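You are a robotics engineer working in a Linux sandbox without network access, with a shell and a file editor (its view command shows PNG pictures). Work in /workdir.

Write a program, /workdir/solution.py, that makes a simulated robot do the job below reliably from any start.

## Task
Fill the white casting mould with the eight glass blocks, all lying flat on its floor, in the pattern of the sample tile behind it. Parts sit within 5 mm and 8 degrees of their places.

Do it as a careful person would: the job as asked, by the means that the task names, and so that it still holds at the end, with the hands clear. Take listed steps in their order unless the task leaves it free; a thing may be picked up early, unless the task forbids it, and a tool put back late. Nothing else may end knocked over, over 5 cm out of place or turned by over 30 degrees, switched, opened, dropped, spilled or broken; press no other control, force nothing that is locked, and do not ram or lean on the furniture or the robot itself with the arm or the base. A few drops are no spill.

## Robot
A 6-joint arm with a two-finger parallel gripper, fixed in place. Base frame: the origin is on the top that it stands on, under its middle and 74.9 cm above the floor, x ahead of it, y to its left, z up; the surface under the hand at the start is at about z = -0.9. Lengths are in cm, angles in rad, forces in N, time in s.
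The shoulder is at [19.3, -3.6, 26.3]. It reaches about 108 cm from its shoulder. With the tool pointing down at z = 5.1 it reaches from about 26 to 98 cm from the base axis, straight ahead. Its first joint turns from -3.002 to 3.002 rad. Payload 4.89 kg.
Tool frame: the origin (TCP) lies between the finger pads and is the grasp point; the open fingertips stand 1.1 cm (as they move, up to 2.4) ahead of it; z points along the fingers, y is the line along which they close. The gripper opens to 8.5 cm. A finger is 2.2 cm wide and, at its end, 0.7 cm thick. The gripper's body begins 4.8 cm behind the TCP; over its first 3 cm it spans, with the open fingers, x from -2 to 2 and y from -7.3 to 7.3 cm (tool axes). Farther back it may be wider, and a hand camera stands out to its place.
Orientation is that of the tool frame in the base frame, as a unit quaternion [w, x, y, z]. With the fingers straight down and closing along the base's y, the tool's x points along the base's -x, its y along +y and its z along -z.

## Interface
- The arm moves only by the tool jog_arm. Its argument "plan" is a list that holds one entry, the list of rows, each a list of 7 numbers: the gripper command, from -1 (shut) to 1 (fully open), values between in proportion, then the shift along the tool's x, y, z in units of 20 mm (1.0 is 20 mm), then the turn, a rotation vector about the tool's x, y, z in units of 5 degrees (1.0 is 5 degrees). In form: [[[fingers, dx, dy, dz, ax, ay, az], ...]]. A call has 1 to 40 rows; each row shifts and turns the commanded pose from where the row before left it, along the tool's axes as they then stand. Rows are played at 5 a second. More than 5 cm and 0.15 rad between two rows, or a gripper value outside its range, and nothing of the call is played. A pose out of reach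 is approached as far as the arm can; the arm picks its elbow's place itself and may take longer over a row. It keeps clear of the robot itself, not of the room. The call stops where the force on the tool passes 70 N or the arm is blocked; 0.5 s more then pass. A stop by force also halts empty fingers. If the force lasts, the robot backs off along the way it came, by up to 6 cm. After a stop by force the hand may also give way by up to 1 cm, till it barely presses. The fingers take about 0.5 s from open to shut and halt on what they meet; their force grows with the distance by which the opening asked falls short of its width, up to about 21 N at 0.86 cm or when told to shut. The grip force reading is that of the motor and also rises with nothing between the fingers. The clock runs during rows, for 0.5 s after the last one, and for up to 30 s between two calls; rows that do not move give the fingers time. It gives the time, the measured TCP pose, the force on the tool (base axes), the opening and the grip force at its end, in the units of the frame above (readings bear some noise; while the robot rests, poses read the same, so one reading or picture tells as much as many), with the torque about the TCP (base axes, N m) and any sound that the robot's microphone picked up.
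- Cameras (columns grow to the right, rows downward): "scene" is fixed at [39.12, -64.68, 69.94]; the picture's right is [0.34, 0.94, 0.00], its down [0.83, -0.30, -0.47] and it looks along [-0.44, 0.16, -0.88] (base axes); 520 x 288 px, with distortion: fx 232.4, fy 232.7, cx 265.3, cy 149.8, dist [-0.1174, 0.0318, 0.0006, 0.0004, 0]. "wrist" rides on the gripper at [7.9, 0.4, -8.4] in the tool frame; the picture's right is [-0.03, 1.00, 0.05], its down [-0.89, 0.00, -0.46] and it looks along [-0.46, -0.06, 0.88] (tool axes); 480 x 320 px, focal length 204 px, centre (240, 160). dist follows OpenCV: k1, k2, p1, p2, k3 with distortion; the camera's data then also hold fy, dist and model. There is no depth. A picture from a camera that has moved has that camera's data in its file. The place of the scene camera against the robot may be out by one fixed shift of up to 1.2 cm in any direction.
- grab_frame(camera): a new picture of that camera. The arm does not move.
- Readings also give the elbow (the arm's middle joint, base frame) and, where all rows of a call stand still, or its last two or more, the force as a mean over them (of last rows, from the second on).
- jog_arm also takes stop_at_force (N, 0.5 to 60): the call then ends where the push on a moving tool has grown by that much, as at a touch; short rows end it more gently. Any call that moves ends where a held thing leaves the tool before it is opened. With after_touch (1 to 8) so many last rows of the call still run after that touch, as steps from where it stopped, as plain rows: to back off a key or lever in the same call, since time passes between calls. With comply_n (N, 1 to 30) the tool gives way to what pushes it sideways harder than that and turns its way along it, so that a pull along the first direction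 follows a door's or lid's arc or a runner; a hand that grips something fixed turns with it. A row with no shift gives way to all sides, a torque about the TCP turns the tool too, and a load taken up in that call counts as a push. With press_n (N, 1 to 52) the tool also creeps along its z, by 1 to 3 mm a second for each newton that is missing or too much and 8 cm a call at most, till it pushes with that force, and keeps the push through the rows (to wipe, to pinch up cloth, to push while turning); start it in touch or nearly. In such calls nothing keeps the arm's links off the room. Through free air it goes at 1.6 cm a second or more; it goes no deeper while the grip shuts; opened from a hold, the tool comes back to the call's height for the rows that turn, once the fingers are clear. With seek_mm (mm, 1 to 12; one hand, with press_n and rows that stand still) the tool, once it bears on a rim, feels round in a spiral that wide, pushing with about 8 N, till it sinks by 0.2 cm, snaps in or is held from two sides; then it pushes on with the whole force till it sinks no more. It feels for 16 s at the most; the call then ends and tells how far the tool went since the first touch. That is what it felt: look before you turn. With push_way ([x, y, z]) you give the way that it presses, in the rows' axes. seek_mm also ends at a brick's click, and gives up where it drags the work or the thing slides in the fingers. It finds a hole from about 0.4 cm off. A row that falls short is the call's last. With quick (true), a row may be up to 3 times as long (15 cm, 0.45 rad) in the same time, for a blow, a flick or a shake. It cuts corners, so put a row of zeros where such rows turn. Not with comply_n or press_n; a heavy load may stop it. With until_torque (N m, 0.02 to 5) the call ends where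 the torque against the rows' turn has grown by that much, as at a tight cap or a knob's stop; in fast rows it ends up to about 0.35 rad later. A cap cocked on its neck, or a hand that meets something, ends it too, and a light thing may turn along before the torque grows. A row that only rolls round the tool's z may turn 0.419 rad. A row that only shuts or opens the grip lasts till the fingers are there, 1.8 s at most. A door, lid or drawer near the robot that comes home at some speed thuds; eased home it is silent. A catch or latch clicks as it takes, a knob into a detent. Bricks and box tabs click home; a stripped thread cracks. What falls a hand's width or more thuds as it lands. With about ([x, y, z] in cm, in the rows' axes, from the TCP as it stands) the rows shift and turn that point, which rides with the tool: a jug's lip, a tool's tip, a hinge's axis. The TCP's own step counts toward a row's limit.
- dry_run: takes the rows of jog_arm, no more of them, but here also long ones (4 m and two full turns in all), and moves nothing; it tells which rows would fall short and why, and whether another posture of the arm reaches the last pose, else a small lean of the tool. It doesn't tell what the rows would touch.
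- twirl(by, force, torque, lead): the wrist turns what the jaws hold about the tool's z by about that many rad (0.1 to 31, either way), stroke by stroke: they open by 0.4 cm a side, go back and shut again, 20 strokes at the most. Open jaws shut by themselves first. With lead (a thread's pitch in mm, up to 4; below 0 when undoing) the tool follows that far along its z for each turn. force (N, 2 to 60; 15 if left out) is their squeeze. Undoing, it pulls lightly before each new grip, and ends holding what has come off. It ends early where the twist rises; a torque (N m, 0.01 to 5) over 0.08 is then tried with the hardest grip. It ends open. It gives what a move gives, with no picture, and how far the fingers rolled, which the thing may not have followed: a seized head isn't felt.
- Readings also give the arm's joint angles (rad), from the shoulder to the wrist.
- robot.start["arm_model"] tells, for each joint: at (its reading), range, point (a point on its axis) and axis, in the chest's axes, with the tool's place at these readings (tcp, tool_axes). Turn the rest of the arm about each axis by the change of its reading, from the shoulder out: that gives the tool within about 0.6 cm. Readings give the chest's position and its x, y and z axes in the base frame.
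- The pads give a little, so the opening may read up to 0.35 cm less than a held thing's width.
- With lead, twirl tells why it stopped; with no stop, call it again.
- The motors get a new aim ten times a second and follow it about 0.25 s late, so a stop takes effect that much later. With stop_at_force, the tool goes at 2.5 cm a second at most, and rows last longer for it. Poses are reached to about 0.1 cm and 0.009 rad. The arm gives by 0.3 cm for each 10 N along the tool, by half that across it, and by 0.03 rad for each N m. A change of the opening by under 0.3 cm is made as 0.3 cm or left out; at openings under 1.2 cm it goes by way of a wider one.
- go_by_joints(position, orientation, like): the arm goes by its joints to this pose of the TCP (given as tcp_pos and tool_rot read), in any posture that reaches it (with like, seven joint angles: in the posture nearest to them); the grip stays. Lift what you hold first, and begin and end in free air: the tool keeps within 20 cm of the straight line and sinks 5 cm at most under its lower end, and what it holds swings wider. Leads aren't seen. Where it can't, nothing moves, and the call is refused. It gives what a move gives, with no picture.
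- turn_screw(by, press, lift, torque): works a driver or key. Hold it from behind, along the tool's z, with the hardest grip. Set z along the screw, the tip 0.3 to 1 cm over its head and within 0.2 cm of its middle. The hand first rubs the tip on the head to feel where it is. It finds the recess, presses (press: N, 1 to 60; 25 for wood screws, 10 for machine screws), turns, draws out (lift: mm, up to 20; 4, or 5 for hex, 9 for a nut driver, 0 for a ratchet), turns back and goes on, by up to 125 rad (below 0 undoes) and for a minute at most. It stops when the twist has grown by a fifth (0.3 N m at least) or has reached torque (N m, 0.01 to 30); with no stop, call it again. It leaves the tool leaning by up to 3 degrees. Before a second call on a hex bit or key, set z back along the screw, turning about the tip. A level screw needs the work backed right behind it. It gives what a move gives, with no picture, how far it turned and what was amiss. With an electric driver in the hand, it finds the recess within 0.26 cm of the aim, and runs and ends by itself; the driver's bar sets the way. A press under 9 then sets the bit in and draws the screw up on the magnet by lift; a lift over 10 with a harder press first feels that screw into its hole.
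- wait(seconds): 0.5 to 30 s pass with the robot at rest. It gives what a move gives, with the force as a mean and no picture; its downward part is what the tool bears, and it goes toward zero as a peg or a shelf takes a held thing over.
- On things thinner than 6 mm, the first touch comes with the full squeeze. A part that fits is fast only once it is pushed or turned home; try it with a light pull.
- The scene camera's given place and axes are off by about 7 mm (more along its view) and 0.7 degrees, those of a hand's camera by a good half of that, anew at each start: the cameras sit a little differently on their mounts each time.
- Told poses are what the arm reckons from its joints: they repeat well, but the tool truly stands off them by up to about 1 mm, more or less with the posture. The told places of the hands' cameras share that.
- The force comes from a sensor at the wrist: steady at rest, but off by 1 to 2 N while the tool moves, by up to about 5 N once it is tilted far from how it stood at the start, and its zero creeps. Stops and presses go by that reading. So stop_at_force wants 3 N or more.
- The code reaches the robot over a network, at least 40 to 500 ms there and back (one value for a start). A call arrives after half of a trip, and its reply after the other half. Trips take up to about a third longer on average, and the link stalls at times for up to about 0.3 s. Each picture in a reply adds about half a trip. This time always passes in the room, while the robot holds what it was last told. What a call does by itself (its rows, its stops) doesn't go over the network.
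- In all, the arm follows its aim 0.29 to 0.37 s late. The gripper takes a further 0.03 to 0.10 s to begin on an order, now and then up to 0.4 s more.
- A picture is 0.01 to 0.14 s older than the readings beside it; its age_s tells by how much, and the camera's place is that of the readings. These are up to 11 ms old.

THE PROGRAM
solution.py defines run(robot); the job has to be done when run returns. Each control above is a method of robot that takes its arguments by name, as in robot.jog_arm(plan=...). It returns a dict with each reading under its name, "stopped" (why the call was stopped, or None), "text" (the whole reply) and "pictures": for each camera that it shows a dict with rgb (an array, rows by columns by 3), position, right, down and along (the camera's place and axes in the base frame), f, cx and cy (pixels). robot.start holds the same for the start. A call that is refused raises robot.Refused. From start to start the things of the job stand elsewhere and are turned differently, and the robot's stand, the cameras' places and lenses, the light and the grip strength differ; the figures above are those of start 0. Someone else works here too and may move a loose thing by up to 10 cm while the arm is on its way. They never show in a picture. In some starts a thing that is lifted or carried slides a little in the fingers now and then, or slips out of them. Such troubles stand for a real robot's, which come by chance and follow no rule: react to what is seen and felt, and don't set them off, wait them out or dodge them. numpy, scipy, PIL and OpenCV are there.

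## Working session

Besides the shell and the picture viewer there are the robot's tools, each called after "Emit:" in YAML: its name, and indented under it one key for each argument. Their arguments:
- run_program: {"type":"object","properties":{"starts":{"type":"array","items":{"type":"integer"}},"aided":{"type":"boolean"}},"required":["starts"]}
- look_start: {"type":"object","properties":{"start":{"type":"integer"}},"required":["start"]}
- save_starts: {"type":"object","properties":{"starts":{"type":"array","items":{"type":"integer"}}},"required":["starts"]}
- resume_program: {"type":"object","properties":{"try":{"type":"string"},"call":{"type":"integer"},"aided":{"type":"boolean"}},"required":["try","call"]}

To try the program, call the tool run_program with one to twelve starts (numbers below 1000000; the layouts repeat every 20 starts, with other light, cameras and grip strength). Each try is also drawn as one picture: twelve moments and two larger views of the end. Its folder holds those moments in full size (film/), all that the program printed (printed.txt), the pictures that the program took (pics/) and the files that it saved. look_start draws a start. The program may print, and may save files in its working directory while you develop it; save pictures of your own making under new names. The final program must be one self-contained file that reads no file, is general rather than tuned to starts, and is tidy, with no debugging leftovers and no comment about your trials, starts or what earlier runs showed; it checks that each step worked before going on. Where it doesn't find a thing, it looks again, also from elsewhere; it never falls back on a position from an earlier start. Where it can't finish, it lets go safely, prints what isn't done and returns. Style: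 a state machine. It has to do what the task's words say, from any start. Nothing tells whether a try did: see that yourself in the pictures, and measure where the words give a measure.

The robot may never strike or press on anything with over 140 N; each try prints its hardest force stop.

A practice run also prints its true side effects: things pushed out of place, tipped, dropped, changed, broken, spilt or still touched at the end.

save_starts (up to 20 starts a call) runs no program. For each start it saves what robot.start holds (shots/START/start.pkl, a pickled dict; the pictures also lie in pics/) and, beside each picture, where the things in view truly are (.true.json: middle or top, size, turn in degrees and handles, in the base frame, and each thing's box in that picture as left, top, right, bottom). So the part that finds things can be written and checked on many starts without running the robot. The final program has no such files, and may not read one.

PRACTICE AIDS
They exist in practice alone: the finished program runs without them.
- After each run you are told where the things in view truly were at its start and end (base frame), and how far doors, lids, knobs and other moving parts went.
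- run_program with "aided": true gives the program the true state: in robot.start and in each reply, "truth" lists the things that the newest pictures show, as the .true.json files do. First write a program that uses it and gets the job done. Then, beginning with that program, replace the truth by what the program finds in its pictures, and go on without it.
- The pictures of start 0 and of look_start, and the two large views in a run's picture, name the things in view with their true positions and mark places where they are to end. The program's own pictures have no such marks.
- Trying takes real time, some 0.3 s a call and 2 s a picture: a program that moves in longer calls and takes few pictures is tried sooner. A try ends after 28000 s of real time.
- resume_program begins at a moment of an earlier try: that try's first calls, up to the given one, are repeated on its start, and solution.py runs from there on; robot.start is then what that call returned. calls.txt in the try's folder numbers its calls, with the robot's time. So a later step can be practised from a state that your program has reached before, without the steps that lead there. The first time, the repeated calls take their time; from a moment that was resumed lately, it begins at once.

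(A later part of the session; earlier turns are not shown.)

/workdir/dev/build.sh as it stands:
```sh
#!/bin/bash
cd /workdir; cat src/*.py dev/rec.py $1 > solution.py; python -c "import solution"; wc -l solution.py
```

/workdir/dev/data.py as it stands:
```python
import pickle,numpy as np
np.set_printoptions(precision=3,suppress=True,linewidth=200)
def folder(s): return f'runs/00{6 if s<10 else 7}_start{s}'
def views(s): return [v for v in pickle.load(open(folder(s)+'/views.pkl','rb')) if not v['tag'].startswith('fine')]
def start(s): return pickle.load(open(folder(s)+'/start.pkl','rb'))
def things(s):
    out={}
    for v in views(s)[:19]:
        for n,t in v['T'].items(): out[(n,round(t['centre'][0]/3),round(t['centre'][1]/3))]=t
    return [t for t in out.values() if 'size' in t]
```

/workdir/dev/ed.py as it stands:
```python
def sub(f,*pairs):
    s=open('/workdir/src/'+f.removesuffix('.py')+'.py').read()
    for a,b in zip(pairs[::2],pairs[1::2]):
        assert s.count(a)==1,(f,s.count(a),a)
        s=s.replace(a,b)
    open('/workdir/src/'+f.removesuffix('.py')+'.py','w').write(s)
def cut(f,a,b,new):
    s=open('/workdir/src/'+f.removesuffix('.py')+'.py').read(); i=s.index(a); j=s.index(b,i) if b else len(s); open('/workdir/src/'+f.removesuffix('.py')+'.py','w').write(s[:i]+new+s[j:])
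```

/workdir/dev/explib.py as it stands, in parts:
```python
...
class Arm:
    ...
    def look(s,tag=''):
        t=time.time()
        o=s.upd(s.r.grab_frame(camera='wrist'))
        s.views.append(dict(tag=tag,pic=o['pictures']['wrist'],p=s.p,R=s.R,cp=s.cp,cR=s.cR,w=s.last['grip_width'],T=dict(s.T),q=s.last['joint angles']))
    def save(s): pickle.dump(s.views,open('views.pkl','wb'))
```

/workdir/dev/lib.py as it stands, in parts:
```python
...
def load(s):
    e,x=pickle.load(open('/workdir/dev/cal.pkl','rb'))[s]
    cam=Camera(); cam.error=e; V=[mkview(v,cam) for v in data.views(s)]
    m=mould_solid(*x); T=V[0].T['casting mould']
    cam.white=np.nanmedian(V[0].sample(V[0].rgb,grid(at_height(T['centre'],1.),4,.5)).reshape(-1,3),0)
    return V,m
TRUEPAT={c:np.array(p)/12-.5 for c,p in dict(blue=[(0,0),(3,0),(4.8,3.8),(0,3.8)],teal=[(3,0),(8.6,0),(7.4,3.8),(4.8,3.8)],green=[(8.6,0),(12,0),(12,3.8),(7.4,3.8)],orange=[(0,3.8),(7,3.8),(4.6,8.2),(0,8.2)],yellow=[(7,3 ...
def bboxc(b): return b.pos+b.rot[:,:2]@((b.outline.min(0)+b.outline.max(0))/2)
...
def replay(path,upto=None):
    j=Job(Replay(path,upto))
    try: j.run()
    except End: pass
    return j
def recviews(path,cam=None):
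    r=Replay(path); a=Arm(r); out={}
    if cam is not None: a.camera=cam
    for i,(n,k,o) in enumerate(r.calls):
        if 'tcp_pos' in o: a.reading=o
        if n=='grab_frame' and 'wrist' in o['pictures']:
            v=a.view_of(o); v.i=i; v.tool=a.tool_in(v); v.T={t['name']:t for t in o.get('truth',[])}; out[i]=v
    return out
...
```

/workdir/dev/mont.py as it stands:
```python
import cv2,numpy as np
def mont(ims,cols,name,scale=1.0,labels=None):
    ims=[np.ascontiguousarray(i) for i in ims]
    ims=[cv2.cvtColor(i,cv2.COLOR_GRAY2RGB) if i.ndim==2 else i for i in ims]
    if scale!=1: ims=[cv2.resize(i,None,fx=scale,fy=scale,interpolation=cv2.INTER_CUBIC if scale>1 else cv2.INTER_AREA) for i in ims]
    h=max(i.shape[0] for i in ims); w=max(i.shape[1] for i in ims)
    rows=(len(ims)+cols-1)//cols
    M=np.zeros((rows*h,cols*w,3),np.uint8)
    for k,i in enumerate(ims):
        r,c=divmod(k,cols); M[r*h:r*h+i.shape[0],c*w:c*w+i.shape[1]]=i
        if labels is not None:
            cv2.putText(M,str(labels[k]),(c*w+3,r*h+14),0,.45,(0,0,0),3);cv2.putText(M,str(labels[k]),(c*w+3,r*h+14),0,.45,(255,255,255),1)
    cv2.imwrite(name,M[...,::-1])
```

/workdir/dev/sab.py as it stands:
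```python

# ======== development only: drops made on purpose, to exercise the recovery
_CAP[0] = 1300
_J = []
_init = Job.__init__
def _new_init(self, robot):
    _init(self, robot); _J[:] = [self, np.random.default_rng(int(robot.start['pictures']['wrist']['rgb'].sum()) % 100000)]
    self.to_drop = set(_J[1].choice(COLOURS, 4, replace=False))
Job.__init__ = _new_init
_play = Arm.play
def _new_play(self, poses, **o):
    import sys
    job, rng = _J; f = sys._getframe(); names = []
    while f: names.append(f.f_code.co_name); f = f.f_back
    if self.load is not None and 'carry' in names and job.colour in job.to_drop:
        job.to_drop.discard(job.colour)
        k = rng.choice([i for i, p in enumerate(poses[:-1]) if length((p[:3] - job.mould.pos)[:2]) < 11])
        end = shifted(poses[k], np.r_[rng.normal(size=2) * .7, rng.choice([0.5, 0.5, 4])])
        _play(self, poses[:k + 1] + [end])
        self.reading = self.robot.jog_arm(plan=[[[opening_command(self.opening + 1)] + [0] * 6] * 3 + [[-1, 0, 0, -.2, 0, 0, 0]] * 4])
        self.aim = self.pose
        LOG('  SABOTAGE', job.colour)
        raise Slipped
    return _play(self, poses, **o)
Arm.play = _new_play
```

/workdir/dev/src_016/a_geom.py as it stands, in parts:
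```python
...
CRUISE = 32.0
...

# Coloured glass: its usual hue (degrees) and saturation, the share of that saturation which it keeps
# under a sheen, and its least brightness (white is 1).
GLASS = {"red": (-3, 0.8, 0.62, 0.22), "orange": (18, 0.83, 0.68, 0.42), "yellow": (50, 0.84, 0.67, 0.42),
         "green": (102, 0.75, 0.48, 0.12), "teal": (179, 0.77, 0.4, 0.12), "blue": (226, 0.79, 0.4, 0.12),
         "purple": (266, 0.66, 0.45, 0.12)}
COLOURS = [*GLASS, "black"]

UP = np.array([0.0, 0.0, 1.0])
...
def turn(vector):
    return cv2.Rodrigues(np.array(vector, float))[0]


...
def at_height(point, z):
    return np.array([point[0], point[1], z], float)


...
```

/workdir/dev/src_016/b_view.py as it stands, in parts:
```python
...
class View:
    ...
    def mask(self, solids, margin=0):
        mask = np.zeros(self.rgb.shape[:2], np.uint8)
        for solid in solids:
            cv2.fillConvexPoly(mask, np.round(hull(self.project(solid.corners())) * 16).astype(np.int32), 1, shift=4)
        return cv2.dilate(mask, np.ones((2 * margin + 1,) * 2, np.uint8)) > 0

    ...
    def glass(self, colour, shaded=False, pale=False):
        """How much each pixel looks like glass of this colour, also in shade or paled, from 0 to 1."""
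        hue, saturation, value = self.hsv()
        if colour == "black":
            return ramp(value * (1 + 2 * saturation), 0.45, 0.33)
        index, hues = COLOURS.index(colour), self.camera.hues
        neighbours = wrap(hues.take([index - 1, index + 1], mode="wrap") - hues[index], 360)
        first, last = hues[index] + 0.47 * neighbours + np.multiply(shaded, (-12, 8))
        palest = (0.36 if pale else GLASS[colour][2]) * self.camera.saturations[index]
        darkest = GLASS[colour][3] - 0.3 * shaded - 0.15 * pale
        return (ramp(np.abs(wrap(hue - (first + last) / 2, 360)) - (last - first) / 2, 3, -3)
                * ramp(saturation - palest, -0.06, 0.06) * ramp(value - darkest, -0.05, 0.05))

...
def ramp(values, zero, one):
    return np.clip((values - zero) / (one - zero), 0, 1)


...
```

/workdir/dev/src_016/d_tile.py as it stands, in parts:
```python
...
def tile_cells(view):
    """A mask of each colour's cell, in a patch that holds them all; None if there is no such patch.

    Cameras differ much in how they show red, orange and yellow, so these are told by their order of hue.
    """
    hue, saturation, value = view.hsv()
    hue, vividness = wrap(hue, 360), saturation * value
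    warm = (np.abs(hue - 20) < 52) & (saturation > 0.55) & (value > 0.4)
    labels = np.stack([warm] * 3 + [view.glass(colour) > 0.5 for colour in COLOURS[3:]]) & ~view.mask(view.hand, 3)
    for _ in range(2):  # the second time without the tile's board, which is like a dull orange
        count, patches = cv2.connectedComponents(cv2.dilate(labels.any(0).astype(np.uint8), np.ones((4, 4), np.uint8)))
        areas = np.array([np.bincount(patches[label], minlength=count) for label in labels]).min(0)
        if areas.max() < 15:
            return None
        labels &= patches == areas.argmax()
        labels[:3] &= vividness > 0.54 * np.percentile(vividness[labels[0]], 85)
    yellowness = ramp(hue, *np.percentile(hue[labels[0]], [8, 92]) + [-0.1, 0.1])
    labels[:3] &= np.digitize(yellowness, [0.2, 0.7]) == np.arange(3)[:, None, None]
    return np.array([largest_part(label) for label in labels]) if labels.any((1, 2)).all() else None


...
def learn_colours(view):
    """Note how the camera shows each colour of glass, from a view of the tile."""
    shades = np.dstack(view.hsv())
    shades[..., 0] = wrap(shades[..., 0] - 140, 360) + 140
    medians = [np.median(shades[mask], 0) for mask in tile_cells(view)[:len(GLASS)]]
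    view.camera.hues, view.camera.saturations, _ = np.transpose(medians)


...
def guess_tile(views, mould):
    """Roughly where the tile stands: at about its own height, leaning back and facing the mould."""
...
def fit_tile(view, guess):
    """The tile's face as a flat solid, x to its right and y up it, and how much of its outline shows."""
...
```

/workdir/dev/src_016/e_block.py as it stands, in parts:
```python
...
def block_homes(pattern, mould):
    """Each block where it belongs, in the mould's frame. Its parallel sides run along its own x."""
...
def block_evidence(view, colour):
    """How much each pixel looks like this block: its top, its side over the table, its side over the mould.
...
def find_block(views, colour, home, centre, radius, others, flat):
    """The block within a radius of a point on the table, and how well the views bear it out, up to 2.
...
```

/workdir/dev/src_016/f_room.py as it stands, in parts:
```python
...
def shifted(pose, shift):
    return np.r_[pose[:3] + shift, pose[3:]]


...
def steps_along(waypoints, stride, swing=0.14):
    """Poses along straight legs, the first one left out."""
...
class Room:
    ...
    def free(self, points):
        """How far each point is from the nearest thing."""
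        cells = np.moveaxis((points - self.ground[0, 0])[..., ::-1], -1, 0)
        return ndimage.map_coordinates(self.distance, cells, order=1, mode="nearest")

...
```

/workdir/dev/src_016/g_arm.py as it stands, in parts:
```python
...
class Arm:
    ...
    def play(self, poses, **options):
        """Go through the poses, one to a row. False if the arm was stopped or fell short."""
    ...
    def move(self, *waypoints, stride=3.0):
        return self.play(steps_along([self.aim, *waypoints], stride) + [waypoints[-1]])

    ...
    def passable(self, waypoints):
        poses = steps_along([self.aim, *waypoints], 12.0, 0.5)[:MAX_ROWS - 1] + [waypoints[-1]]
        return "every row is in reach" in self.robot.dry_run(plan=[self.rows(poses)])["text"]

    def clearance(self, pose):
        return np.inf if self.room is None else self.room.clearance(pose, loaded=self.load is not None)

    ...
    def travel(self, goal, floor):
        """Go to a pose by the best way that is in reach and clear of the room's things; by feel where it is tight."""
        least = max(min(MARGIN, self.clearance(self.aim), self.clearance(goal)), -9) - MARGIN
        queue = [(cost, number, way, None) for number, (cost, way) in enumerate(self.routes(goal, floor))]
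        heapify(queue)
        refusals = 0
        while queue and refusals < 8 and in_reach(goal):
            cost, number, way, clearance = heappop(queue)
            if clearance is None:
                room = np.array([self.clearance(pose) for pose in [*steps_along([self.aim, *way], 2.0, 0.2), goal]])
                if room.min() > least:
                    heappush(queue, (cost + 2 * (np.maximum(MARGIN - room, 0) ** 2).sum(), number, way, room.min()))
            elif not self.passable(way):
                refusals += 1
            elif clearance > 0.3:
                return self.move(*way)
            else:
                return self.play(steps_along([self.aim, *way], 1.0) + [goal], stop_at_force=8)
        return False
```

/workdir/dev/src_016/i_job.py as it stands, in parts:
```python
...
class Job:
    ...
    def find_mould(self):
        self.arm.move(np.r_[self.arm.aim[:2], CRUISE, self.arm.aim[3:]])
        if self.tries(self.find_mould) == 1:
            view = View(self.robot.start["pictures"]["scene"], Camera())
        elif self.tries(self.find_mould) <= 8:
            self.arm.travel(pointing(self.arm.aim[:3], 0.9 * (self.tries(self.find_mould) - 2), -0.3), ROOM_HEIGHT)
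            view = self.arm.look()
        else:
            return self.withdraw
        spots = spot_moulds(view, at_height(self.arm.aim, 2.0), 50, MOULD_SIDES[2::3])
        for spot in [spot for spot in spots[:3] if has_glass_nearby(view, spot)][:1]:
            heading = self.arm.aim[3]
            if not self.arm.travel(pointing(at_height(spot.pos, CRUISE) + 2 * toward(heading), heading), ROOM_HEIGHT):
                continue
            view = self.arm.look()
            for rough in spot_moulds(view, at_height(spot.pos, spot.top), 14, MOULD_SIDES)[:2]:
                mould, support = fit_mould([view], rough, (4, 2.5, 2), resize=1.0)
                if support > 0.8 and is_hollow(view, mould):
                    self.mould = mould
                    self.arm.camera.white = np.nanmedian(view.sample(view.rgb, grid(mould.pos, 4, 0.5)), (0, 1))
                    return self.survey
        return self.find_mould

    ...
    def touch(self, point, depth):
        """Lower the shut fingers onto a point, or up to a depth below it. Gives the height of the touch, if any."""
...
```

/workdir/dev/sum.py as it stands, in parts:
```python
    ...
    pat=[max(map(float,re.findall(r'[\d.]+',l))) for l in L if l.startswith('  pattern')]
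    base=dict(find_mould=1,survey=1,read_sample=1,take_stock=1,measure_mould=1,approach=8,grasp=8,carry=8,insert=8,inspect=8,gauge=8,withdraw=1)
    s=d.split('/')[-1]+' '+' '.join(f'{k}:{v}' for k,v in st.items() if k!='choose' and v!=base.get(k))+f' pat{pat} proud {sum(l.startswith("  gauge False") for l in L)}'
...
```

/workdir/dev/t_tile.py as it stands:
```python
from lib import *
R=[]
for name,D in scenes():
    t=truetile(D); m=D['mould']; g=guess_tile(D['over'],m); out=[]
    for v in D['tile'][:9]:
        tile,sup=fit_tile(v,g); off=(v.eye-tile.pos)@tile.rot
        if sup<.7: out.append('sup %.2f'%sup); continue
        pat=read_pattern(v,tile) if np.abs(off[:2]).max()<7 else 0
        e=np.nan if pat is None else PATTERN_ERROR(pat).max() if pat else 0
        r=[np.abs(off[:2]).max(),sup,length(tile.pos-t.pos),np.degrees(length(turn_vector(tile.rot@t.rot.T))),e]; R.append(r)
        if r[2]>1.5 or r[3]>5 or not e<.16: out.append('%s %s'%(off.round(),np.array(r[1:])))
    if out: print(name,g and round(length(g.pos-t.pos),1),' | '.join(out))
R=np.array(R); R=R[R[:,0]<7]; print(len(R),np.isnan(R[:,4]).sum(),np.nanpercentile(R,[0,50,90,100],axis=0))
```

View /workdir/runs/016_start31/film.png

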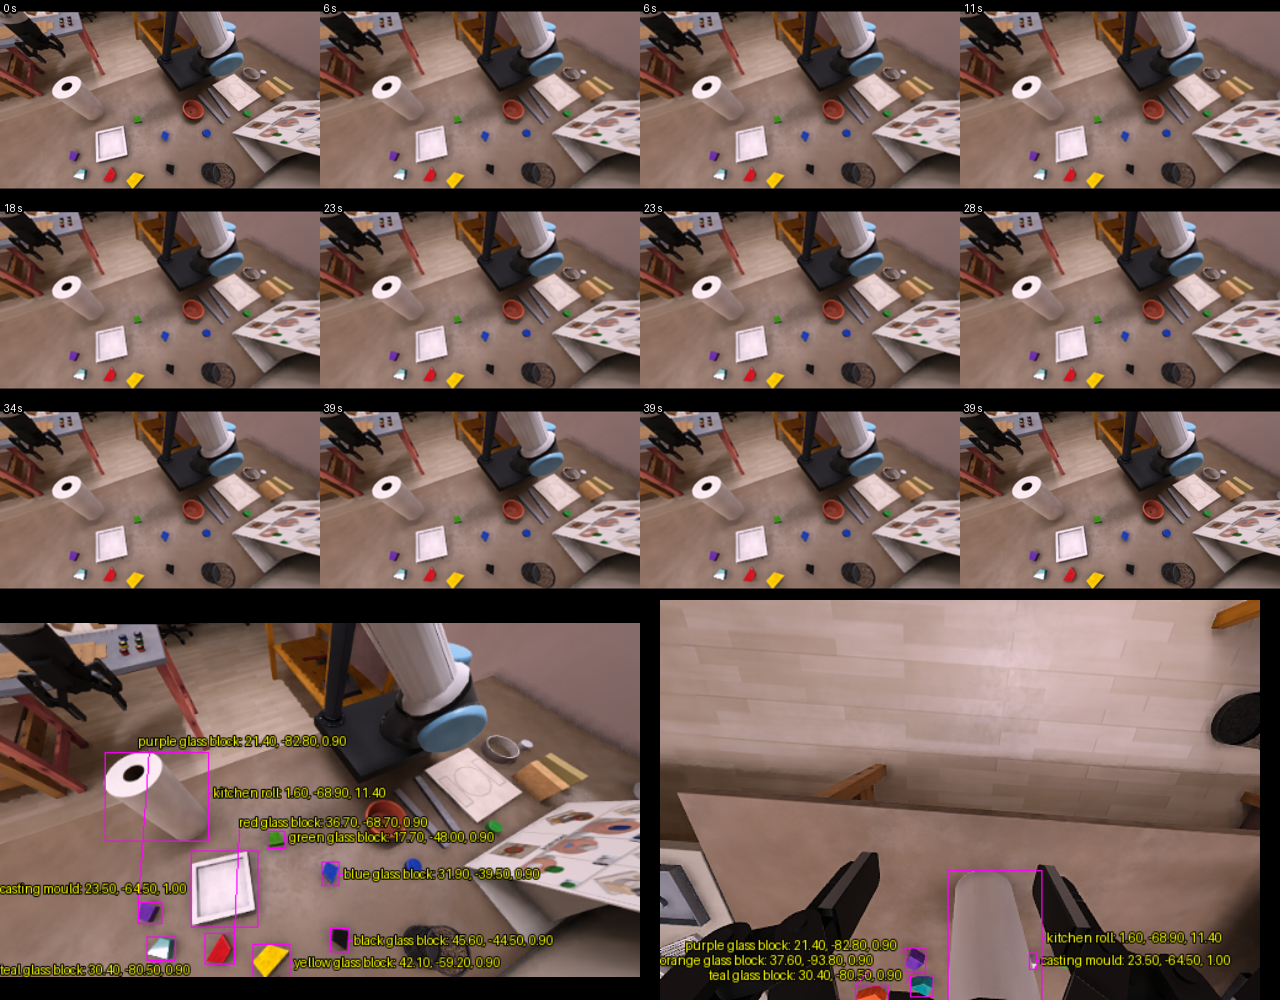

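Emit:
save_starts:
  starts: [40,41,42,43,44,45,46,47,48,49,50,51,52,53,54,55,56,57,58,59]

```text
shots/40: start.pkl, pics/000_scene.true.json, pics/000_wrist.true.json
shots/41: start.pkl, pics/000_scene.true.json, pics/000_wrist.true.json
shots/42: start.pkl, pics/000_scene.true.json, pics/000_wrist.true.json
shots/43: start.pkl, pics/000_scene.true.json, pics/000_wrist.true.json
shots/44: start.pkl, pics/000_scene.true.json, pics/000_wrist.true.json
shots/45: start.pkl, pics/000_scene.true.json, pics/000_wrist.true.json
shots/46: start.pkl, pics/000_scene.true.json, pics/000_wrist.true.json
shots/47: start.pkl, pics/000_scene.true.json, pics/000_wrist.true.json
shots/48: start.pkl, pics/000_scene.true.json, pics/000_wrist.true.json
shots/49: start.pkl, pics/000_scene.true.json, pics/000_wrist.true.json
shots/50: start.pkl, pics/000_scene.true.json, pics/000_wrist.true.json
shots/51: start.pkl, pics/000_scene.true.json, pics/000_wrist.true.json
shots/52: start.pkl, pics/000_scene.true.json, pics/000_wrist.true.json
shots/53: start.pkl, pics/000_scene.true.json, pics/000_wrist.true.json
shots/54: start.pkl, pics/000_scene.true.json, pics/000_wrist.true.json
shots/55: start.pkl, pics/000_scene.true.json, pics/000_wrist.true.json
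shots/56: start.pkl, pics/000_scene.true.json, pics/000_wrist.true.json
shots/57: start.pkl, pics/000_scene.true.json, pics/000_wrist.true.json
shots/58: start.pkl, pics/000_scene.true.json, pics/000_wrist.true.json
shots/59: start.pkl, pics/000_scene.true.json, pics/000_wrist.true.json
```

```bash
cd /workdir; cat > dev/t.py <<'E'
from lib import *
j=replay('016_start24',29); ims=[]
print(guess_tile(j.overviews,j.mould).pos)
V=recviews('016_start24',j.arm.camera)
for v in j.overviews+[V[31],V[34],V[37]]:
    c=tile_cells(v); im=v.rgb.astype(np.uint8)
    if c is not None:
        for m in c: cv2.drawContours(im,cv2.findContours(m.astype(np.uint8),0,1)[0],-1,(255,255,255),1)
    ims.append(im)
mont(ims,3,'v/a.png')
E
python dev/t.py
```

```text
[ 56.59 -47.96  10.93]
```

View /workdir/v/a.png

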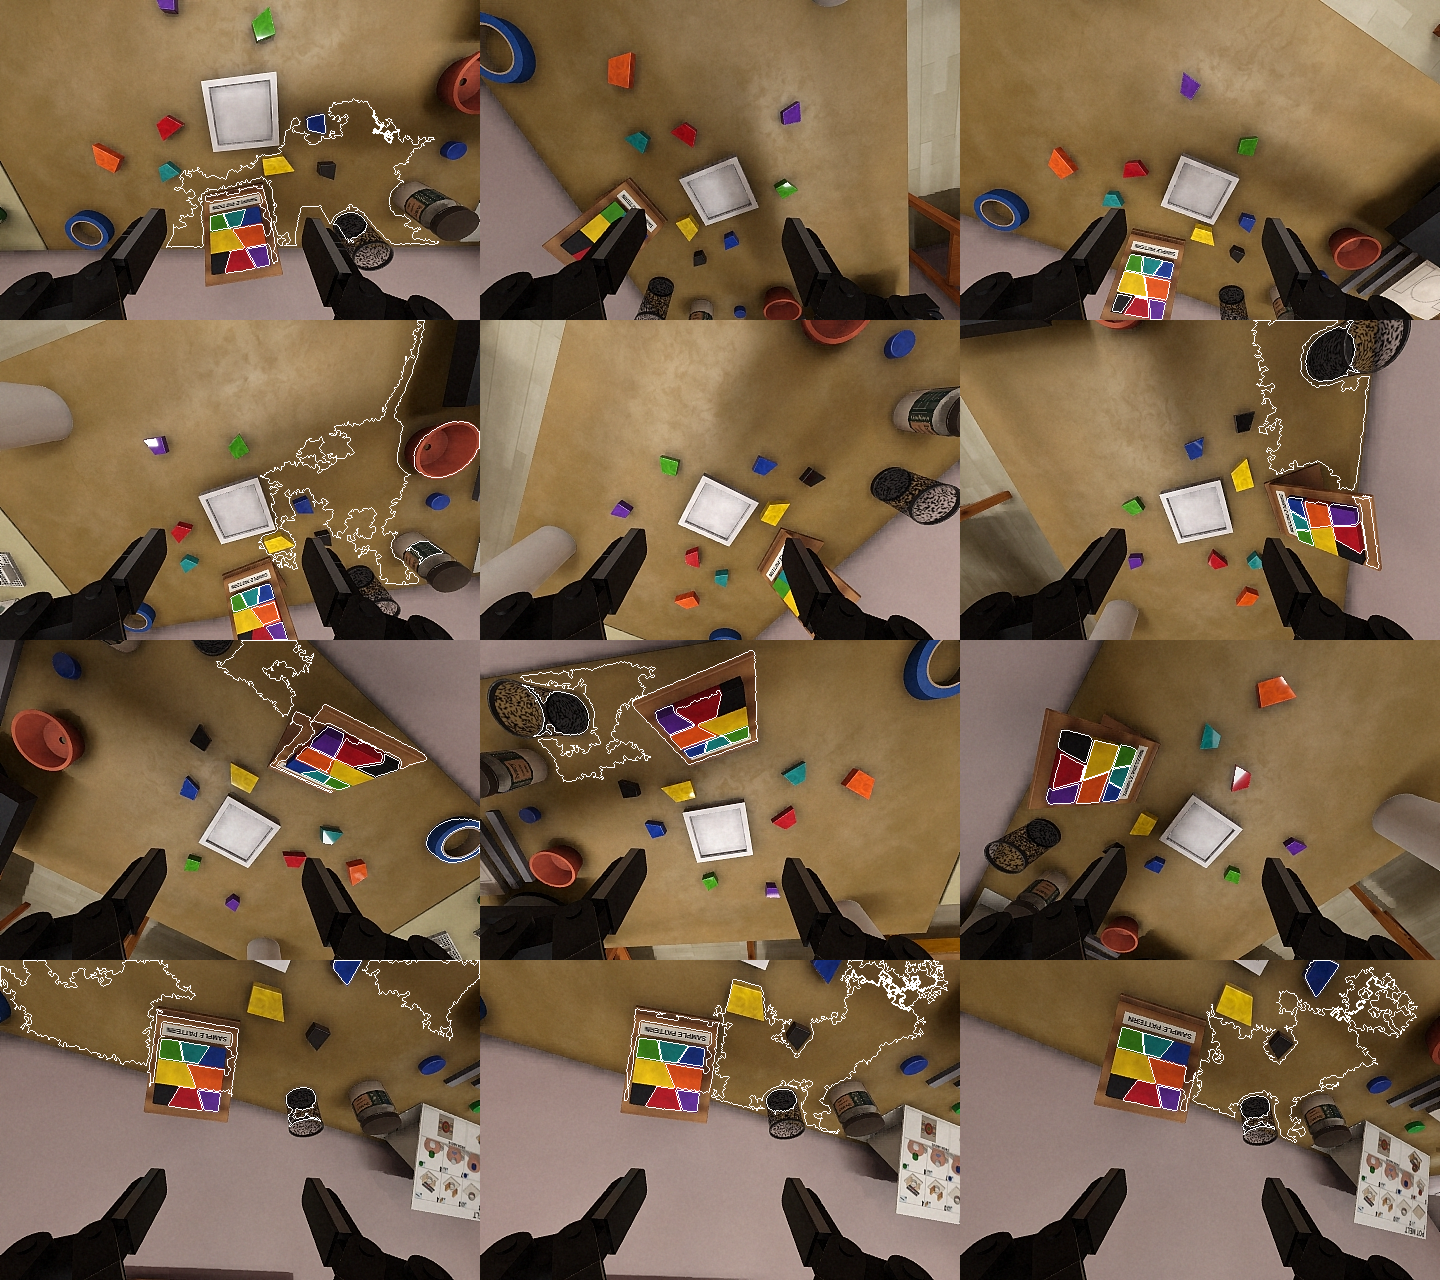

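```bash
cd /workdir/dev && cat > e_tmp.py <<'E'
from ed import *
cut('d_tile','    warm = (np.abs(hue - 20)','    yellowness','''    warm = (np.abs(hue - 20) < 52) & (saturation > 0.55)
    labels = np.stack([warm] * 3 + [view.glass(colour) > 0.5 for colour in COLOURS[3:]]) & ~view.mask(view.hand, 3)
    for share in (0.45, 0.52):  # the table and the tile's board are like a dull orange
        labels[:3] &= vividness > share * ndimage.minimum_filter(vividness * labels[0], 4).max()
        count, patches = cv2.connectedComponents(cv2.dilate(labels.any(0).astype(np.uint8), np.ones((4, 4), np.uint8)))
        areas = np.array([np.bincount(patches[label], minlength=count) for label in labels]).min(0)
        if areas.max() < 15:
            return None
        labels &= patches == areas.argmax()
''')
cut('a_geom','# Coloured glass: its usual','COLOURS =','''# Coloured glass: its usual hue (degrees) and saturation, the share of that saturation which it keeps
# under a sheen, and its least vividness (saturation times brightness, white being 1 bright).
GLASS = {"red": (-3, 0.8, 0.62, 0.15), "orange": (18, 0.83, 0.68, 0.36), "yellow": (50, 0.84, 0.67, 0.36),
         "green": (102, 0.75, 0.48, 0.06), "teal": (179, 0.77, 0.4, 0.05), "blue": (226, 0.79, 0.4, 0.05),
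         "purple": (266, 0.66, 0.45, 0.05)}
''')
sub('b_view','''        darkest = GLASS[colour][3] - 0.3 * shaded - 0.15 * pale
''','''        dullest = GLASS[colour][3] * (0.25 if shaded or pale else 1)
''','ramp(value - darkest, -0.05, 0.05))','ramp(saturation * value / dullest, 0.85, 1.15))')
E
python e_tmp.py; cd ..; cat > dev/t.py <<'E'
from lib import *
for d in sorted(glob.glob('shots/*'),key=lambda d:int(d[6:])):
    s=pickle.load(open(d+'/start.pkl','rb')); print(d[6:],np.round(s['tcp_pos']).astype(int),round(s['joint angles'][0],2),end='; ')
j=replay('016_start24',29); ims=[]
g=guess_tile(j.overviews,j.mould); print(g.pos)
V=recviews('016_start24',j.arm.camera)
t,s=fit_tile(V[31],g); print(s,t.pos); learn_colours(V[31]); print(j.arm.camera.hues,j.arm.camera.saturations)
H=block_homes(TRUEPAT,j.mould)
for c in COLOURS:
    b,s=find_block(j.overviews,c,H[c],at_height(j.mould.pos,j.table),45,[],True); print(c,bboxc(b),round(s,2))
for v in j.overviews[5:8:2]:
    ims+=[(np.dstack(block_evidence(v,c))*255).astype(np.uint8) for c in('orange','yellow','black')]
mont(ims,3,'v/a.png')
E
python dev/t.py; python dev/t_tile.py
```

```text
0 [  5 -53  32] -1.84; 1 [ 38 -30  25] -1.05; 2 [56 -5 32] -0.36; 3 [ 44 -39  34] -1.05; 4 [-13 -77  23] -1.98; 5 [ 22 -41  31] -1.51; 6 [ 30 -32  32] -1.27; 7 [ 48 -43  28] -1.03; 8 [ 59 -17  30] -0.56; 9 [ 38 -22  34] -0.95; 10 [ 60 -16  33] -0.53; 11 [ 44 -43  24] -1.09; 12 [ 51 -24  32] -0.75; 13 [ 26 -51  27] -1.44; 14 [ 14 -47  30] -1.69; 15 [ -3 -56  33] -1.97; 16 [ 36 -26  26] -1.05; 17 [  3 -45  25] -1.93; 18 [64 -9 32] -0.39; 19 [60 -3 35] -0.31; 40 [ 16 -40  34] -1.65; 41 [ 17 -54  26] -1.62; 42 [ 59 -18  31] -0.57; 43 [57 15 27] 0.03; 44 [-12 -77  24] -1.98; 45 [ 20 -55  29] -1.56; 46 [ 39 -36  35] -1.11; 47 [-18 -75  31] -2.05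; 48 [ 37 -32  34] -1.1; 49 [-13 -76  34] -1.99; 50 [ 22 -58  26] -1.52; 51 [ 54 -35  27] -0.85; 52 [59  0 24] -0.26; 53 [ 43 -46  35] -1.12; 54 [ 29 -45  27] -1.36; 55 [ 30 -54  26] -1.38; 56 [ 20 -48  32] -1.55; 57 [ 47 -33  27] -0.95; 58 [ 40 -45  28] -1.17; 59 [ 16 -49  33] -1.65; [ 57.43 -58.36  10.93]
0.9375 [ 56.47 -58.58  10.28]
[ -4.66  17.41  49.89 101.63 179.   226.22 267.41] [0.82 0.86 0.89 0.79 0.79 0.8  0.68]
red [ 35.95 -74.75   0.51] 1.71
orange [ 44.43 -90.16   0.51] 1.96
yellow [ 43.36 -49.98   0.51] 1.66
green [ 16.86 -56.1    0.51] 1.82
teal [ 46.78 -75.88   0.51] 1.91
blue [ 34.1  -43.25   0.51] 1.84
purple [ 13.75 -73.46   0.51] 1.83
black [ 44.47 -38.73   0.51] 1.86
011_start4 1.2 [ 0.  5. 35.] [1.   0.03 2.05 0.17]
013_start12 0.9 [16. 11. 28.] [0.75 0.63 5.08 0.  ]
013_start15 1.4 [ 0.  6. 34.] [1.   0.24 0.9   nan]
015_start21 1.2 [ 1.  6. 33.] [1.   0.23 2.43 0.16]
old5 0.7 [-11.   4.  30.] [ 0.79  1.06 32.41  0.  ]
old15 1.0 [ 1.  3. 29.] [1.   0.33 1.58  nan]
87 2 [[1.66 0.98 0.03 0.08 0.03]
 [5.98 1.   0.2  0.87 0.1 ]
 [6.74 1.   0.49 1.6  0.13]
 [6.99 1.   0.72 2.82 0.17]]
```

View /workdir/v/a.png

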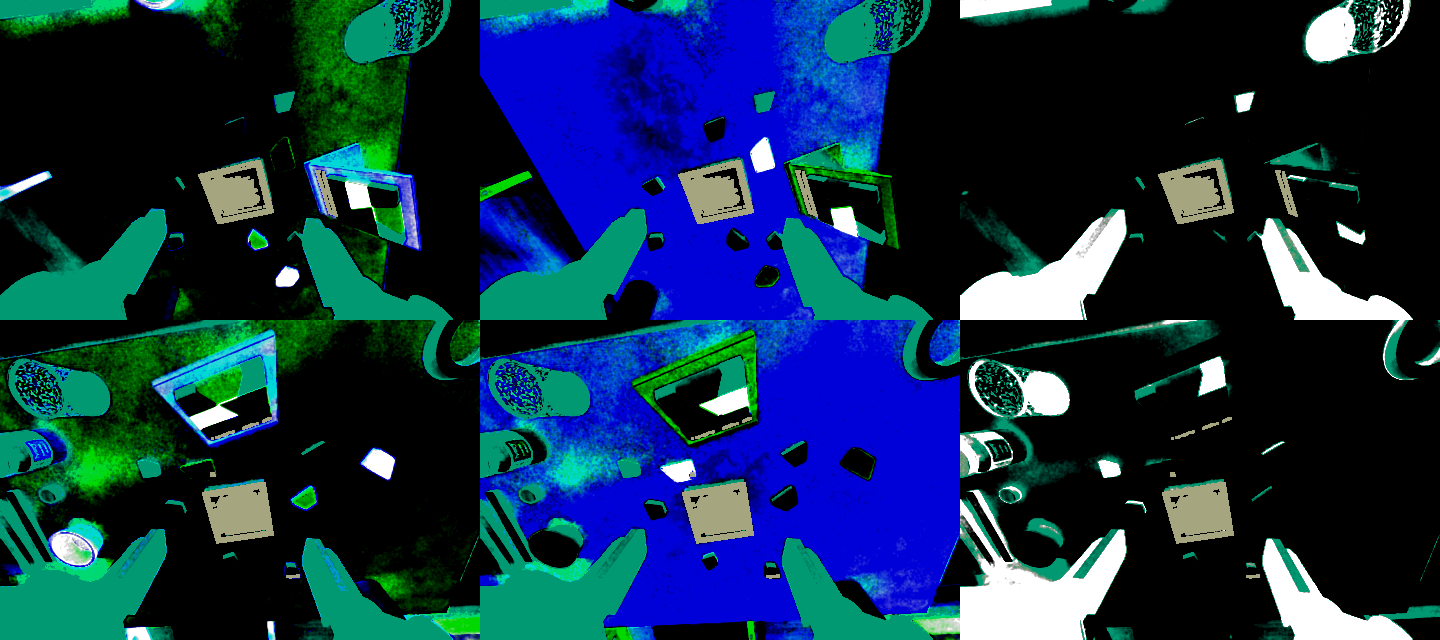

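```bash
cd /workdir/dev && cat > e_tmp.py <<'E'
from ed import *
sub('g_arm','''    def clearance(self, pose):''','''    def creep(self, waypoints):
        """Go a way where something may be near, and stop at a touch. True if the way was free."""
        return self.play(steps_along([self.aim, *waypoints], 1.0) + [waypoints[-1]], stop_at_force=8)

    def climb(self):
        """Go to cruising height, swinging toward the front no more than the robot's own body calls for."""
        for swing in np.arange(0, 0.4, 0.02):
            aside = np.r_[turn(-np.sign(self.aim[1]) * swing * UP) @ self.aim[:3], self.aim[3:]]
            top = shifted(aside, (CRUISE - aside[2]) * UP)
            for way in ([top], [aside, top]):
                if self.passable(way):
                    return self.creep(way)
        return False

    def clearance(self, pose):''','''            elif clearance > 0.3:
                return self.move(*way)
            else:
                return self.play(steps_along([self.aim, *way], 1.0) + [goal], stop_at_force=8)
''','''            else:
                return self.move(*way) if clearance > 0.3 else self.creep(way)
''')
sub('i_job','self.arm.move(np.r_[self.arm.aim[:2], CRUISE, self.arm.aim[3:]])','self.arm.climb()')
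E
python e_tmp.py; cd ..; sed -i 's/take_stock=1,/take_stock=1,study_sample=1,/' dev/sum.py; dev/build.sh dev/sab.py; cp -r src dev/src_017
```

```text
1834 solution.py
```

Emit:
run_program:
  starts: [24,31,47,25,27,30,32,34]
  aided: true

```text
start 24: the program ran to its end; ended at 1452 s after 1300 calls; force stops 0; side effects: none; picture: runs/018_start24/film.png
truly, at the start (base frame, cm): casting mould middle [32.6, -58.8, 0.3], turned -80.0 degrees; blue glass block middle [34.1, -43.2, 0.2], turned 16.0 degrees; teal glass block middle [46.8, -75.9, 0.2], turned 122.0 degrees; green glass block middle [16.9, -56.1, 0.2], turned 22.0 degrees; orange glass block middle [44.4, -90.2, 0.2], turned -119.0 degrees; yellow glass block middle [43.4, -50.0, 0.2], turned -77.0 degrees; purple glass block middle [13.7, -73.5, 0.2], turned -92.0 degrees; red glass block middle [36.0, -74.7, 0.2], turned -51.0 degrees; black glass block middle [44.5, -38.7, 0.2], turned -174.0 degrees; kitchen roll middle [3.3, -95.3, 10.6], turned -149.0 degrees
truly, at the end (base frame, cm): casting mould middle [32.8, -58.8, 0.3], turned -81.0 degrees; blue glass block middle [28.2, -55.9, 1.5], turned -81.0 degrees; teal glass block middle [28.7, -59.3, 1.5], turned -81.0 degrees; green glass block middle [29.4, -63.1, 1.5], turned -81.0 degrees; orange glass block middle [32.9, -60.7, 1.5], turned -80.0 degrees; yellow glass block middle [10.4, -54.4, 0.2], turned -78.0 degrees; purple glass block middle [36.2, -54.4, 1.5], turned -81.0 degrees; red glass block middle [36.8, -58.1, 1.5], turned -81.0 degrees; black glass block middle [37.4, -61.9, 1.5], turned -81.0 degrees; clay pot middle [24.1, -16.3, 1.6], turned -55.0 degrees; kitchen roll middle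 [3.3, -95.3, 10.6], turned -149.0 degrees
truly, parts that move: small spray bottle trigger turns from 0 (shut) to 20 (open) degrees: -0 at the start, -0 to -0 on the way, -0 at the end
return self.play(steps_along([self.aim, goal], stride, 0.03) + [goal], stop_at_force=force)
           ~~~~~~~~~^^^^^^^^^^^^^^^^^^^^^^^^^^^^^^^^^^^^^^^^^^^^^^^^^^^^^^^^^^^^^^^^^^^^^^^^^^^
  File "solution.py", line 1833, in _new_play
    return _play(self, poses, **o)
  File "solution.py", line 998, in play
    self.reading = self.robot.jog_arm(plan=[self.rows(chunk)], **options)
                   ~~~~~~~~~~~~~~~~~~^^^^^^^^^^^^^^^^^^^^^^^^^^^^^^^^^^^^
  File "solution.py", line 1792, in f
    assert len(s.calls) < _CAP[0], 'call cap'
           ^^^^^^^^^^^^^^^^^^^^^^
AssertionError: call cap

start 31: the program ran to its end; ended at 772 s after 482 calls; force stops 0; side effects: cast orange was dropped, not set down; picture: runs/018_start31/film.png
truly, at the start (base frame, cm): casting mould middle [23.5, -64.5, 1.0], turned -102.0 degrees; blue glass block middle [31.9, -39.5, 0.9], turned -52.0 degrees; teal glass block middle [30.4, -80.5, 0.9], turned 54.0 degrees; green glass block middle [17.7, -48.0, 0.9], turned -106.0 degrees; orange glass block middle [37.6, -93.8, 0.9], turned -58.0 degrees; yellow glass block middle [42.1, -59.2, 0.9], turned -70.0 degrees; purple glass block middle [21.4, -82.8, 0.9], turned -130.0 degrees; red glass block middle [36.7, -68.7, 0.9], turned 127.0 degrees; black glass block middle [45.6, -44.5, 0.9], turned 142.0 degrees; kitchen roll middle [1.6, -68.9, 11.4], turned 124.0 degrees
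truly, at the end (base frame, cm): casting mould middle [23.5, -64.5, 1.0], turned -102.0 degrees; blue glass block middle [20.3, -60.2, 2.2], turned -102.0 degrees; teal glass block middle [19.6, -63.5, 2.2], turned -102.0 degrees; green glass block middle [18.8, -67.2, 2.2], turned -102.0 degrees; orange glass block middle [24.0, -62.0, 2.2], turned -102.0 degrees; yellow glass block middle [23.0, -66.6, 2.2], turned -102.0 degrees; purple glass block middle [28.2, -61.7, 2.2], turned -102.0 degrees; red glass block middle [27.4, -65.2, 2.2], turned -102.0 degrees; black glass block middle [26.6, -68.9, 2.2], turned -102.0 degrees; kitchen roll middle [1.6, -68.9, 11.4], turned 124.0 degrees; small spray bottle middle [46.3, -83.7, 10.6], turned 157.0 degrees; small spray bottle trigger middle [48.9, -84.9, 17.1], turned to -0.0 degrees (shut 0.0, open 20.0); sample board middle [54.8, -63.6, 7.9], turned -65.0 degrees
truly, parts that move: small spray bottle trigger turns from 0 (shut) to 20 (open) degrees: -0 at the start, -0 to -0 on the way, -0 at the end
All eight blocks lie in the mould.

start 47: the program ran to its end; ended at 1187 s after 808 calls; force stops 0; side effects: none; picture: runs/018_start47/film.png
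truly, at the start (base frame, cm): casting mould middle [21.7, -58.4, 0.2], turned -96.0 degrees; blue glass block middle [21.9, -43.6, 0.1], turned -22.0 degrees; teal glass block middle [42.0, -73.9, 0.1], turned 111.0 degrees; green glass block middle [9.5, -49.3, 0.1], turned -34.0 degrees; orange glass block middle [21.4, -77.5, 0.1], turned 89.0 degrees; yellow glass block middle [31.5, -44.0, 0.1], turned -68.0 degrees; purple glass block middle [15.0, -69.0, 0.1], turned 62.0 degrees; red glass block middle [29.7, -74.9, 0.1], turned -22.0 degrees; black glass block middle [39.8, -45.5, 0.1], turned 137.0 degrees; pen pot middle [-1.2, -77.7, 3.8], turned -20.0 degrees
truly, at the end (base frame, cm): casting mould middle [21.7, -58.3, 0.2], turned -96.0 degrees; blue glass block middle [18.1, -54.4, 1.4], turned -97.0 degrees; teal glass block middle [17.8, -57.7, 1.4], turned -96.0 degrees; green glass block middle [17.4, -61.4, 1.4], turned -96.0 degrees; orange glass block middle [21.9, -55.9, 1.4], turned -95.0 degrees; yellow glass block middle [21.3, -60.4, 1.4], turned -97.0 degrees; purple glass block middle [26.0, -55.0, 1.4], turned -96.0 degrees; red glass block middle [25.4, -58.5, 1.4], turned -97.0 degrees; black glass block middle [25.3, -62.4, 1.4], turned -96.0 degrees; pen pot middle [-1.2, -77.7, 3.8], turned -20.0 degrees; sample board middle [53.0, -56.7, 7.1], turned -70.0 degrees; kitchen roll middle [46.5, -31.5, 10.6], turned -54.0 degrees
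All eight blocks lie in the mould.

start 25: the program ran to its end; ended at 726 s after 607 calls; force stops 0; side effects: none; picture: runs/018_start25/film.png
truly, at the start (base frame, cm): casting mould middle [22.8, -54.9, 0.2], turned -99.0 degrees; blue glass block middle [29.0, -24.0, 0.1], turned -72.0 degrees; teal glass block middle [28.4, -73.2, 0.1], turned -56.0 degrees; green glass block middle [7.7, -41.1, 0.1], turned -178.0 degrees; orange glass block middle [28.5, -82.2, 0.1], turned -141.0 degrees; yellow glass block middle [26.7, -35.9, 0.1], turned -41.0 degrees; purple glass block middle [5.7, -59.0, 0.1], turned -140.0 degrees; red glass block middle [20.5, -69.9, 0.1], turned -85.0 degrees; black glass block middle [36.2, -32.6, 0.1], turned 136.0 degrees; leaflet middle [63.5, 18.2, 12.4], turned -99.0 degrees; pen pot middle [56.1, -23.4, 3.7], turned 22.0 degrees; blue glass puck middle [41.6, -10.4, -0.1], turned -61.0 degrees; support bar middle [35.6, 0.3, -0.3], turned -17.0 degrees; support bar middle [34.9, 8.9, -0.3], turned 2.0 degrees
truly, at the end (base frame, cm): casting mould middle [22.8, -54.9, 0.2], turned -100.0 degrees; blue glass block middle [19.3, -50.6, 1.5], turned -100.0 degrees; teal glass block middle [18.7, -54.1, 1.5], turned -100.0 degrees; green glass block middle [18.0, -58.0, 1.5], turned -99.0 degrees; orange glass block middle [23.2, -52.3, 1.5], turned -100.0 degrees; yellow glass block middle [22.5, -57.3, 1.5], turned -101.0 degrees; purple glass block middle [27.6, -51.8, 1.5], turned -100.0 degrees; red glass block middle [26.9, -55.6, 1.5], turned -100.0 degrees; black glass block middle [26.3, -59.5, 1.5], turned -99.0 degrees; sample board middle [47.9, -54.3, 7.4], turned -120.0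 degrees
All eight blocks lie in the mould.

start 27: the program ran to its end; ended at 828 s after 525 calls; force stops 0; side effects: none; picture: runs/018_start27/film.png
truly, at the start (base frame, cm): casting mould middle [21.7, -58.4, 0.2], turned -96.0 degrees; blue glass block middle [21.9, -43.6, 0.1], turned -22.0 degrees; teal glass block middle [42.0, -73.9, 0.1], turned 111.0 degrees; green glass block middle [9.5, -49.3, 0.1], turned -34.0 degrees; orange glass block middle [21.4, -77.5, 0.1], turned 89.0 degrees; yellow glass block middle [31.5, -44.0, 0.1], turned -68.0 degrees; purple glass block middle [15.0, -69.0, 0.1], turned 62.0 degrees; red glass block middle [29.7, -74.9, 0.1], turned -22.0 degrees; black glass block middle [39.8, -45.5, 0.1], turned 137.0 degrees; kitchen roll middle [46.5, -31.5, 10.6], turned -54.0 degrees; clay pot middle [30.8, -14.5, 1.4], turned -102.0 degrees; blue glass puck middle [45.2, -11.8, 0.0], turned -133.0 degrees; sample board middle [53.0, -56.7, 7.1], turned -70.0 degrees; support bar middle [33.9, -0.7, -0.2], turned -6.0 degrees
truly, at the end (base frame, cm): casting mould middle [21.7, -58.9, 0.2], turned -96.0 degrees; blue glass block middle [18.2, -55.1, 1.4], turned -97.0 degrees; teal glass block middle [17.9, -58.5, 1.4], turned -95.0 degrees; green glass block middle [17.4, -62.1, 1.4], turned -96.0 degrees; orange glass block middle [22.0, -56.5, 1.4], turned -95.0 degrees; yellow glass block middle [21.5, -61.0, 1.4], turned -95.0 degrees; purple glass block middle [26.0, -55.7, 1.4], turned -96.0 degrees; red glass block middle [25.6, -59.2, 1.4], turned -96.0 degrees; black glass block middle [25.3, -63.0, 1.4], turned -96.0 degrees; pen pot middle [-1.2, -77.7, 3.8], turned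 -20.0 degrees; sample board middle [53.0, -56.7, 7.1], turned -70.0 degrees; kitchen roll middle [46.5, -31.5, 10.6], turned -54.0 degrees
All eight blocks lie in the mould.

start 30: the program ran to its end; ended at 789 s after 497 calls; force stops 0; side effects: cast red was dropped, not set down; picture: runs/018_start30/film.png
truly, at the start (base frame, cm): casting mould middle [62.2, -34.6, 0.2], turned -62.0 degrees; blue glass block middle [48.0, -21.4, 0.1], turned 17.0 degrees; teal glass block middle [83.5, -45.5, 0.1], turned -44.0 degrees; green glass block middle [38.9, -30.2, 0.1], turned -108.0 degrees; orange glass block middle [72.4, -59.5, 0.1], turned -110.0 degrees; yellow glass block middle [56.1, -19.0, 0.1], turned -22.0 degrees; purple glass block middle [51.2, -52.1, 0.1], turned -107.0 degrees; red glass block middle [69.3, -48.7, 0.1], turned -43.0 degrees; black glass block middle [72.5, -10.3, 0.1], turned 167.0 degrees; powder stock jar middle [40.9, -8.2, 4.9], turned 179.0 degrees; blue glass puck middle [47.2, 11.7, 0.1], turned -85.0 degrees; clay pot middle [34.0, 2.5, 1.7], turned -111.0 degrees; support bar middle [29.2, 11.0, -0.2], turned 35.0 degrees; pen pot middle [69.5, 4.4, 4.1], turned 104.0 degrees; support bar middle [27.0, 17.6, -0.2], turned 37.0 degrees
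truly, at the end (base frame, cm): casting mould middle [53.3, -34.0, 0.2], turned -62.0 degrees; blue glass block middle [48.2, -32.8, 1.4], turned -62.0 degrees; teal glass block middle [49.9, -36.0, 1.4], turned -62.0 degrees; green glass block middle [51.6, -39.1, 1.4], turned -62.0 degrees; orange glass block middle [52.2, -31.9, 1.4], turned -61.0 degrees; yellow glass block middle [54.1, -36.0, 1.4], turned -62.0 degrees; purple glass block middle [55.1, -28.9, 1.4], turned -61.0 degrees; red glass block middle [56.8, -32.4, 1.4], turned -61.0 degrees; black glass block middle [58.5, -35.4, 1.4], turned -62.0 degrees; sample board middle [79.3, -20.1, 7.0], turned -66.0 degrees; powder stock jar middle [40.9, -8.2, 4.9], turned 179.0 degrees
All eight blocks lie in the mould.

start 32: the program ran to its end; ended at 744 s after 519 calls; force stops 0; side effects: none; picture: runs/018_start32/film.png
truly, at the start (base frame, cm): casting mould middle [60.6, -20.6, 0.8], turned -25.0 degrees; blue glass block middle [41.1, 1.1, 0.7], turned 85.0 degrees; teal glass block middle [80.3, -15.9, 0.7], turned 142.0 degrees; green glass block middle [46.7, -15.8, 0.7], turned -69.0 degrees; orange glass block middle [92.4, -21.2, 0.7], turned -141.0 degrees; yellow glass block middle [65.0, -0.3, 0.7], turned 8.0 degrees; purple glass block middle [65.8, -36.0, 0.7], turned -110.0 degrees; red glass block middle [75.2, -24.7, 0.7], turned -39.0 degrees; black glass block middle [66.4, 11.6, 0.7], turned -130.0 degrees
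truly, at the end (base frame, cm): casting mould middle [60.5, -20.7, 0.8], turned -25.0 degrees; blue glass block middle [55.3, -22.9, 2.1], turned -25.0 degrees; teal glass block middle [58.6, -24.4, 2.1], turned -25.0 degrees; green glass block middle [62.1, -26.1, 2.1], turned -25.0 degrees; orange glass block middle [58.0, -19.7, 2.1], turned -25.0 degrees; yellow glass block middle [62.8, -21.6, 2.1], turned -25.0 degrees; purple glass block middle [58.8, -15.2, 2.1], turned -25.0 degrees; red glass block middle [62.4, -16.9, 2.1], turned -25.0 degrees; black glass block middle [65.9, -18.5, 2.1], turned -25.0 degrees; powder stock jar middle [82.1, -45.6, 5.4], turned 134.0 degrees; sample board middle [82.3, 5.2, 8.1], turned -72.0 degrees
truly, parts that move: small spray bottle trigger turns from 0 (shut) to 20 (open) degrees: -0 at the start, -0 to -0 on the way, -0 at the end
All eight blocks lie in the mould.

start 34: the program ran to its end; ended at 693 s after 546 calls; force stops 0; side effects: cast teal was dropped, not set down; picture: runs/018_start34/film.png
truly, at the start (base frame, cm): casting mould middle [53.1, -38.9, 0.5], turned -66.0 degrees; blue glass block middle [36.8, -19.5, 0.4], turned 83.0 degrees; teal glass block middle [76.0, -31.7, 0.4], turned 107.0 degrees; green glass block middle [45.4, -28.1, 0.4], turned -122.0 degrees; orange glass block middle [59.7, -61.4, 0.4], turned 13.0 degrees; yellow glass block middle [58.7, -19.0, 0.4], turned -25.0 degrees; purple glass block middle [41.3, -50.5, 0.4], turned -134.0 degrees; red glass block middle [65.9, -47.2, 0.4], turned -85.0 degrees; black glass block middle [44.9, -6.6, 0.4], turned -151.0 degrees; clay pot middle [32.1, 3.6, 1.7], turned -73.0 degrees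; pen pot middle [63.5, 4.0, 4.0], turned 101.0 degrees; blue glass puck middle [37.6, 14.8, 0.3], turned -86.0 degrees; sample board middle [72.2, -14.4, 7.6], turned -41.0 degrees; support bar middle [24.4, 12.8, 0.1], turned 33.0 degrees
truly, at the end (base frame, cm): casting mould middle [53.0, -39.0, 0.5], turned -67.0 degrees; blue glass block middle [47.8, -37.2, 1.8], turned -67.0 degrees; teal glass block middle [49.2, -40.5, 1.8], turned -67.0 degrees; green glass block middle [50.7, -43.9, 1.8], turned -66.0 degrees; orange glass block middle [52.1, -36.8, 1.8], turned -66.0 degrees; yellow glass block middle [54.0, -41.0, 1.8], turned -66.0 degrees; purple glass block middle [55.2, -33.9, 1.8], turned -67.0 degrees; red glass block middle [56.6, -37.1, 1.8], turned -67.0 degrees; black glass block middle [58.2, -40.7, 1.8], turned -67.0 degrees; kitchen roll middle [37.1, -71.1, 10.9], turned 75.0 degrees; sample board middle [72.2, -14.4, 7.6], turned -41.0 degrees; small spray bottle middle [73.6, -79.4, 10.5], turned 89.0 degrees
truly, parts that move: small spray bottle trigger turns from 0 (shut) to 20 (open) degrees: -0 at the start, -0 to -0 on the way, -0 at the end
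All eight blocks lie in the mould.
```

```bash
cd /workdir; python dev/sum.py 017; grep -a KEY runs/017*/log.txt | grep -v thud | cut -c1-220; df -h . | tail -1
```

```text
/dev/vda        252G  7.8G   74G  10% /grep: runs/017*/log.txt: No such file or directory
```

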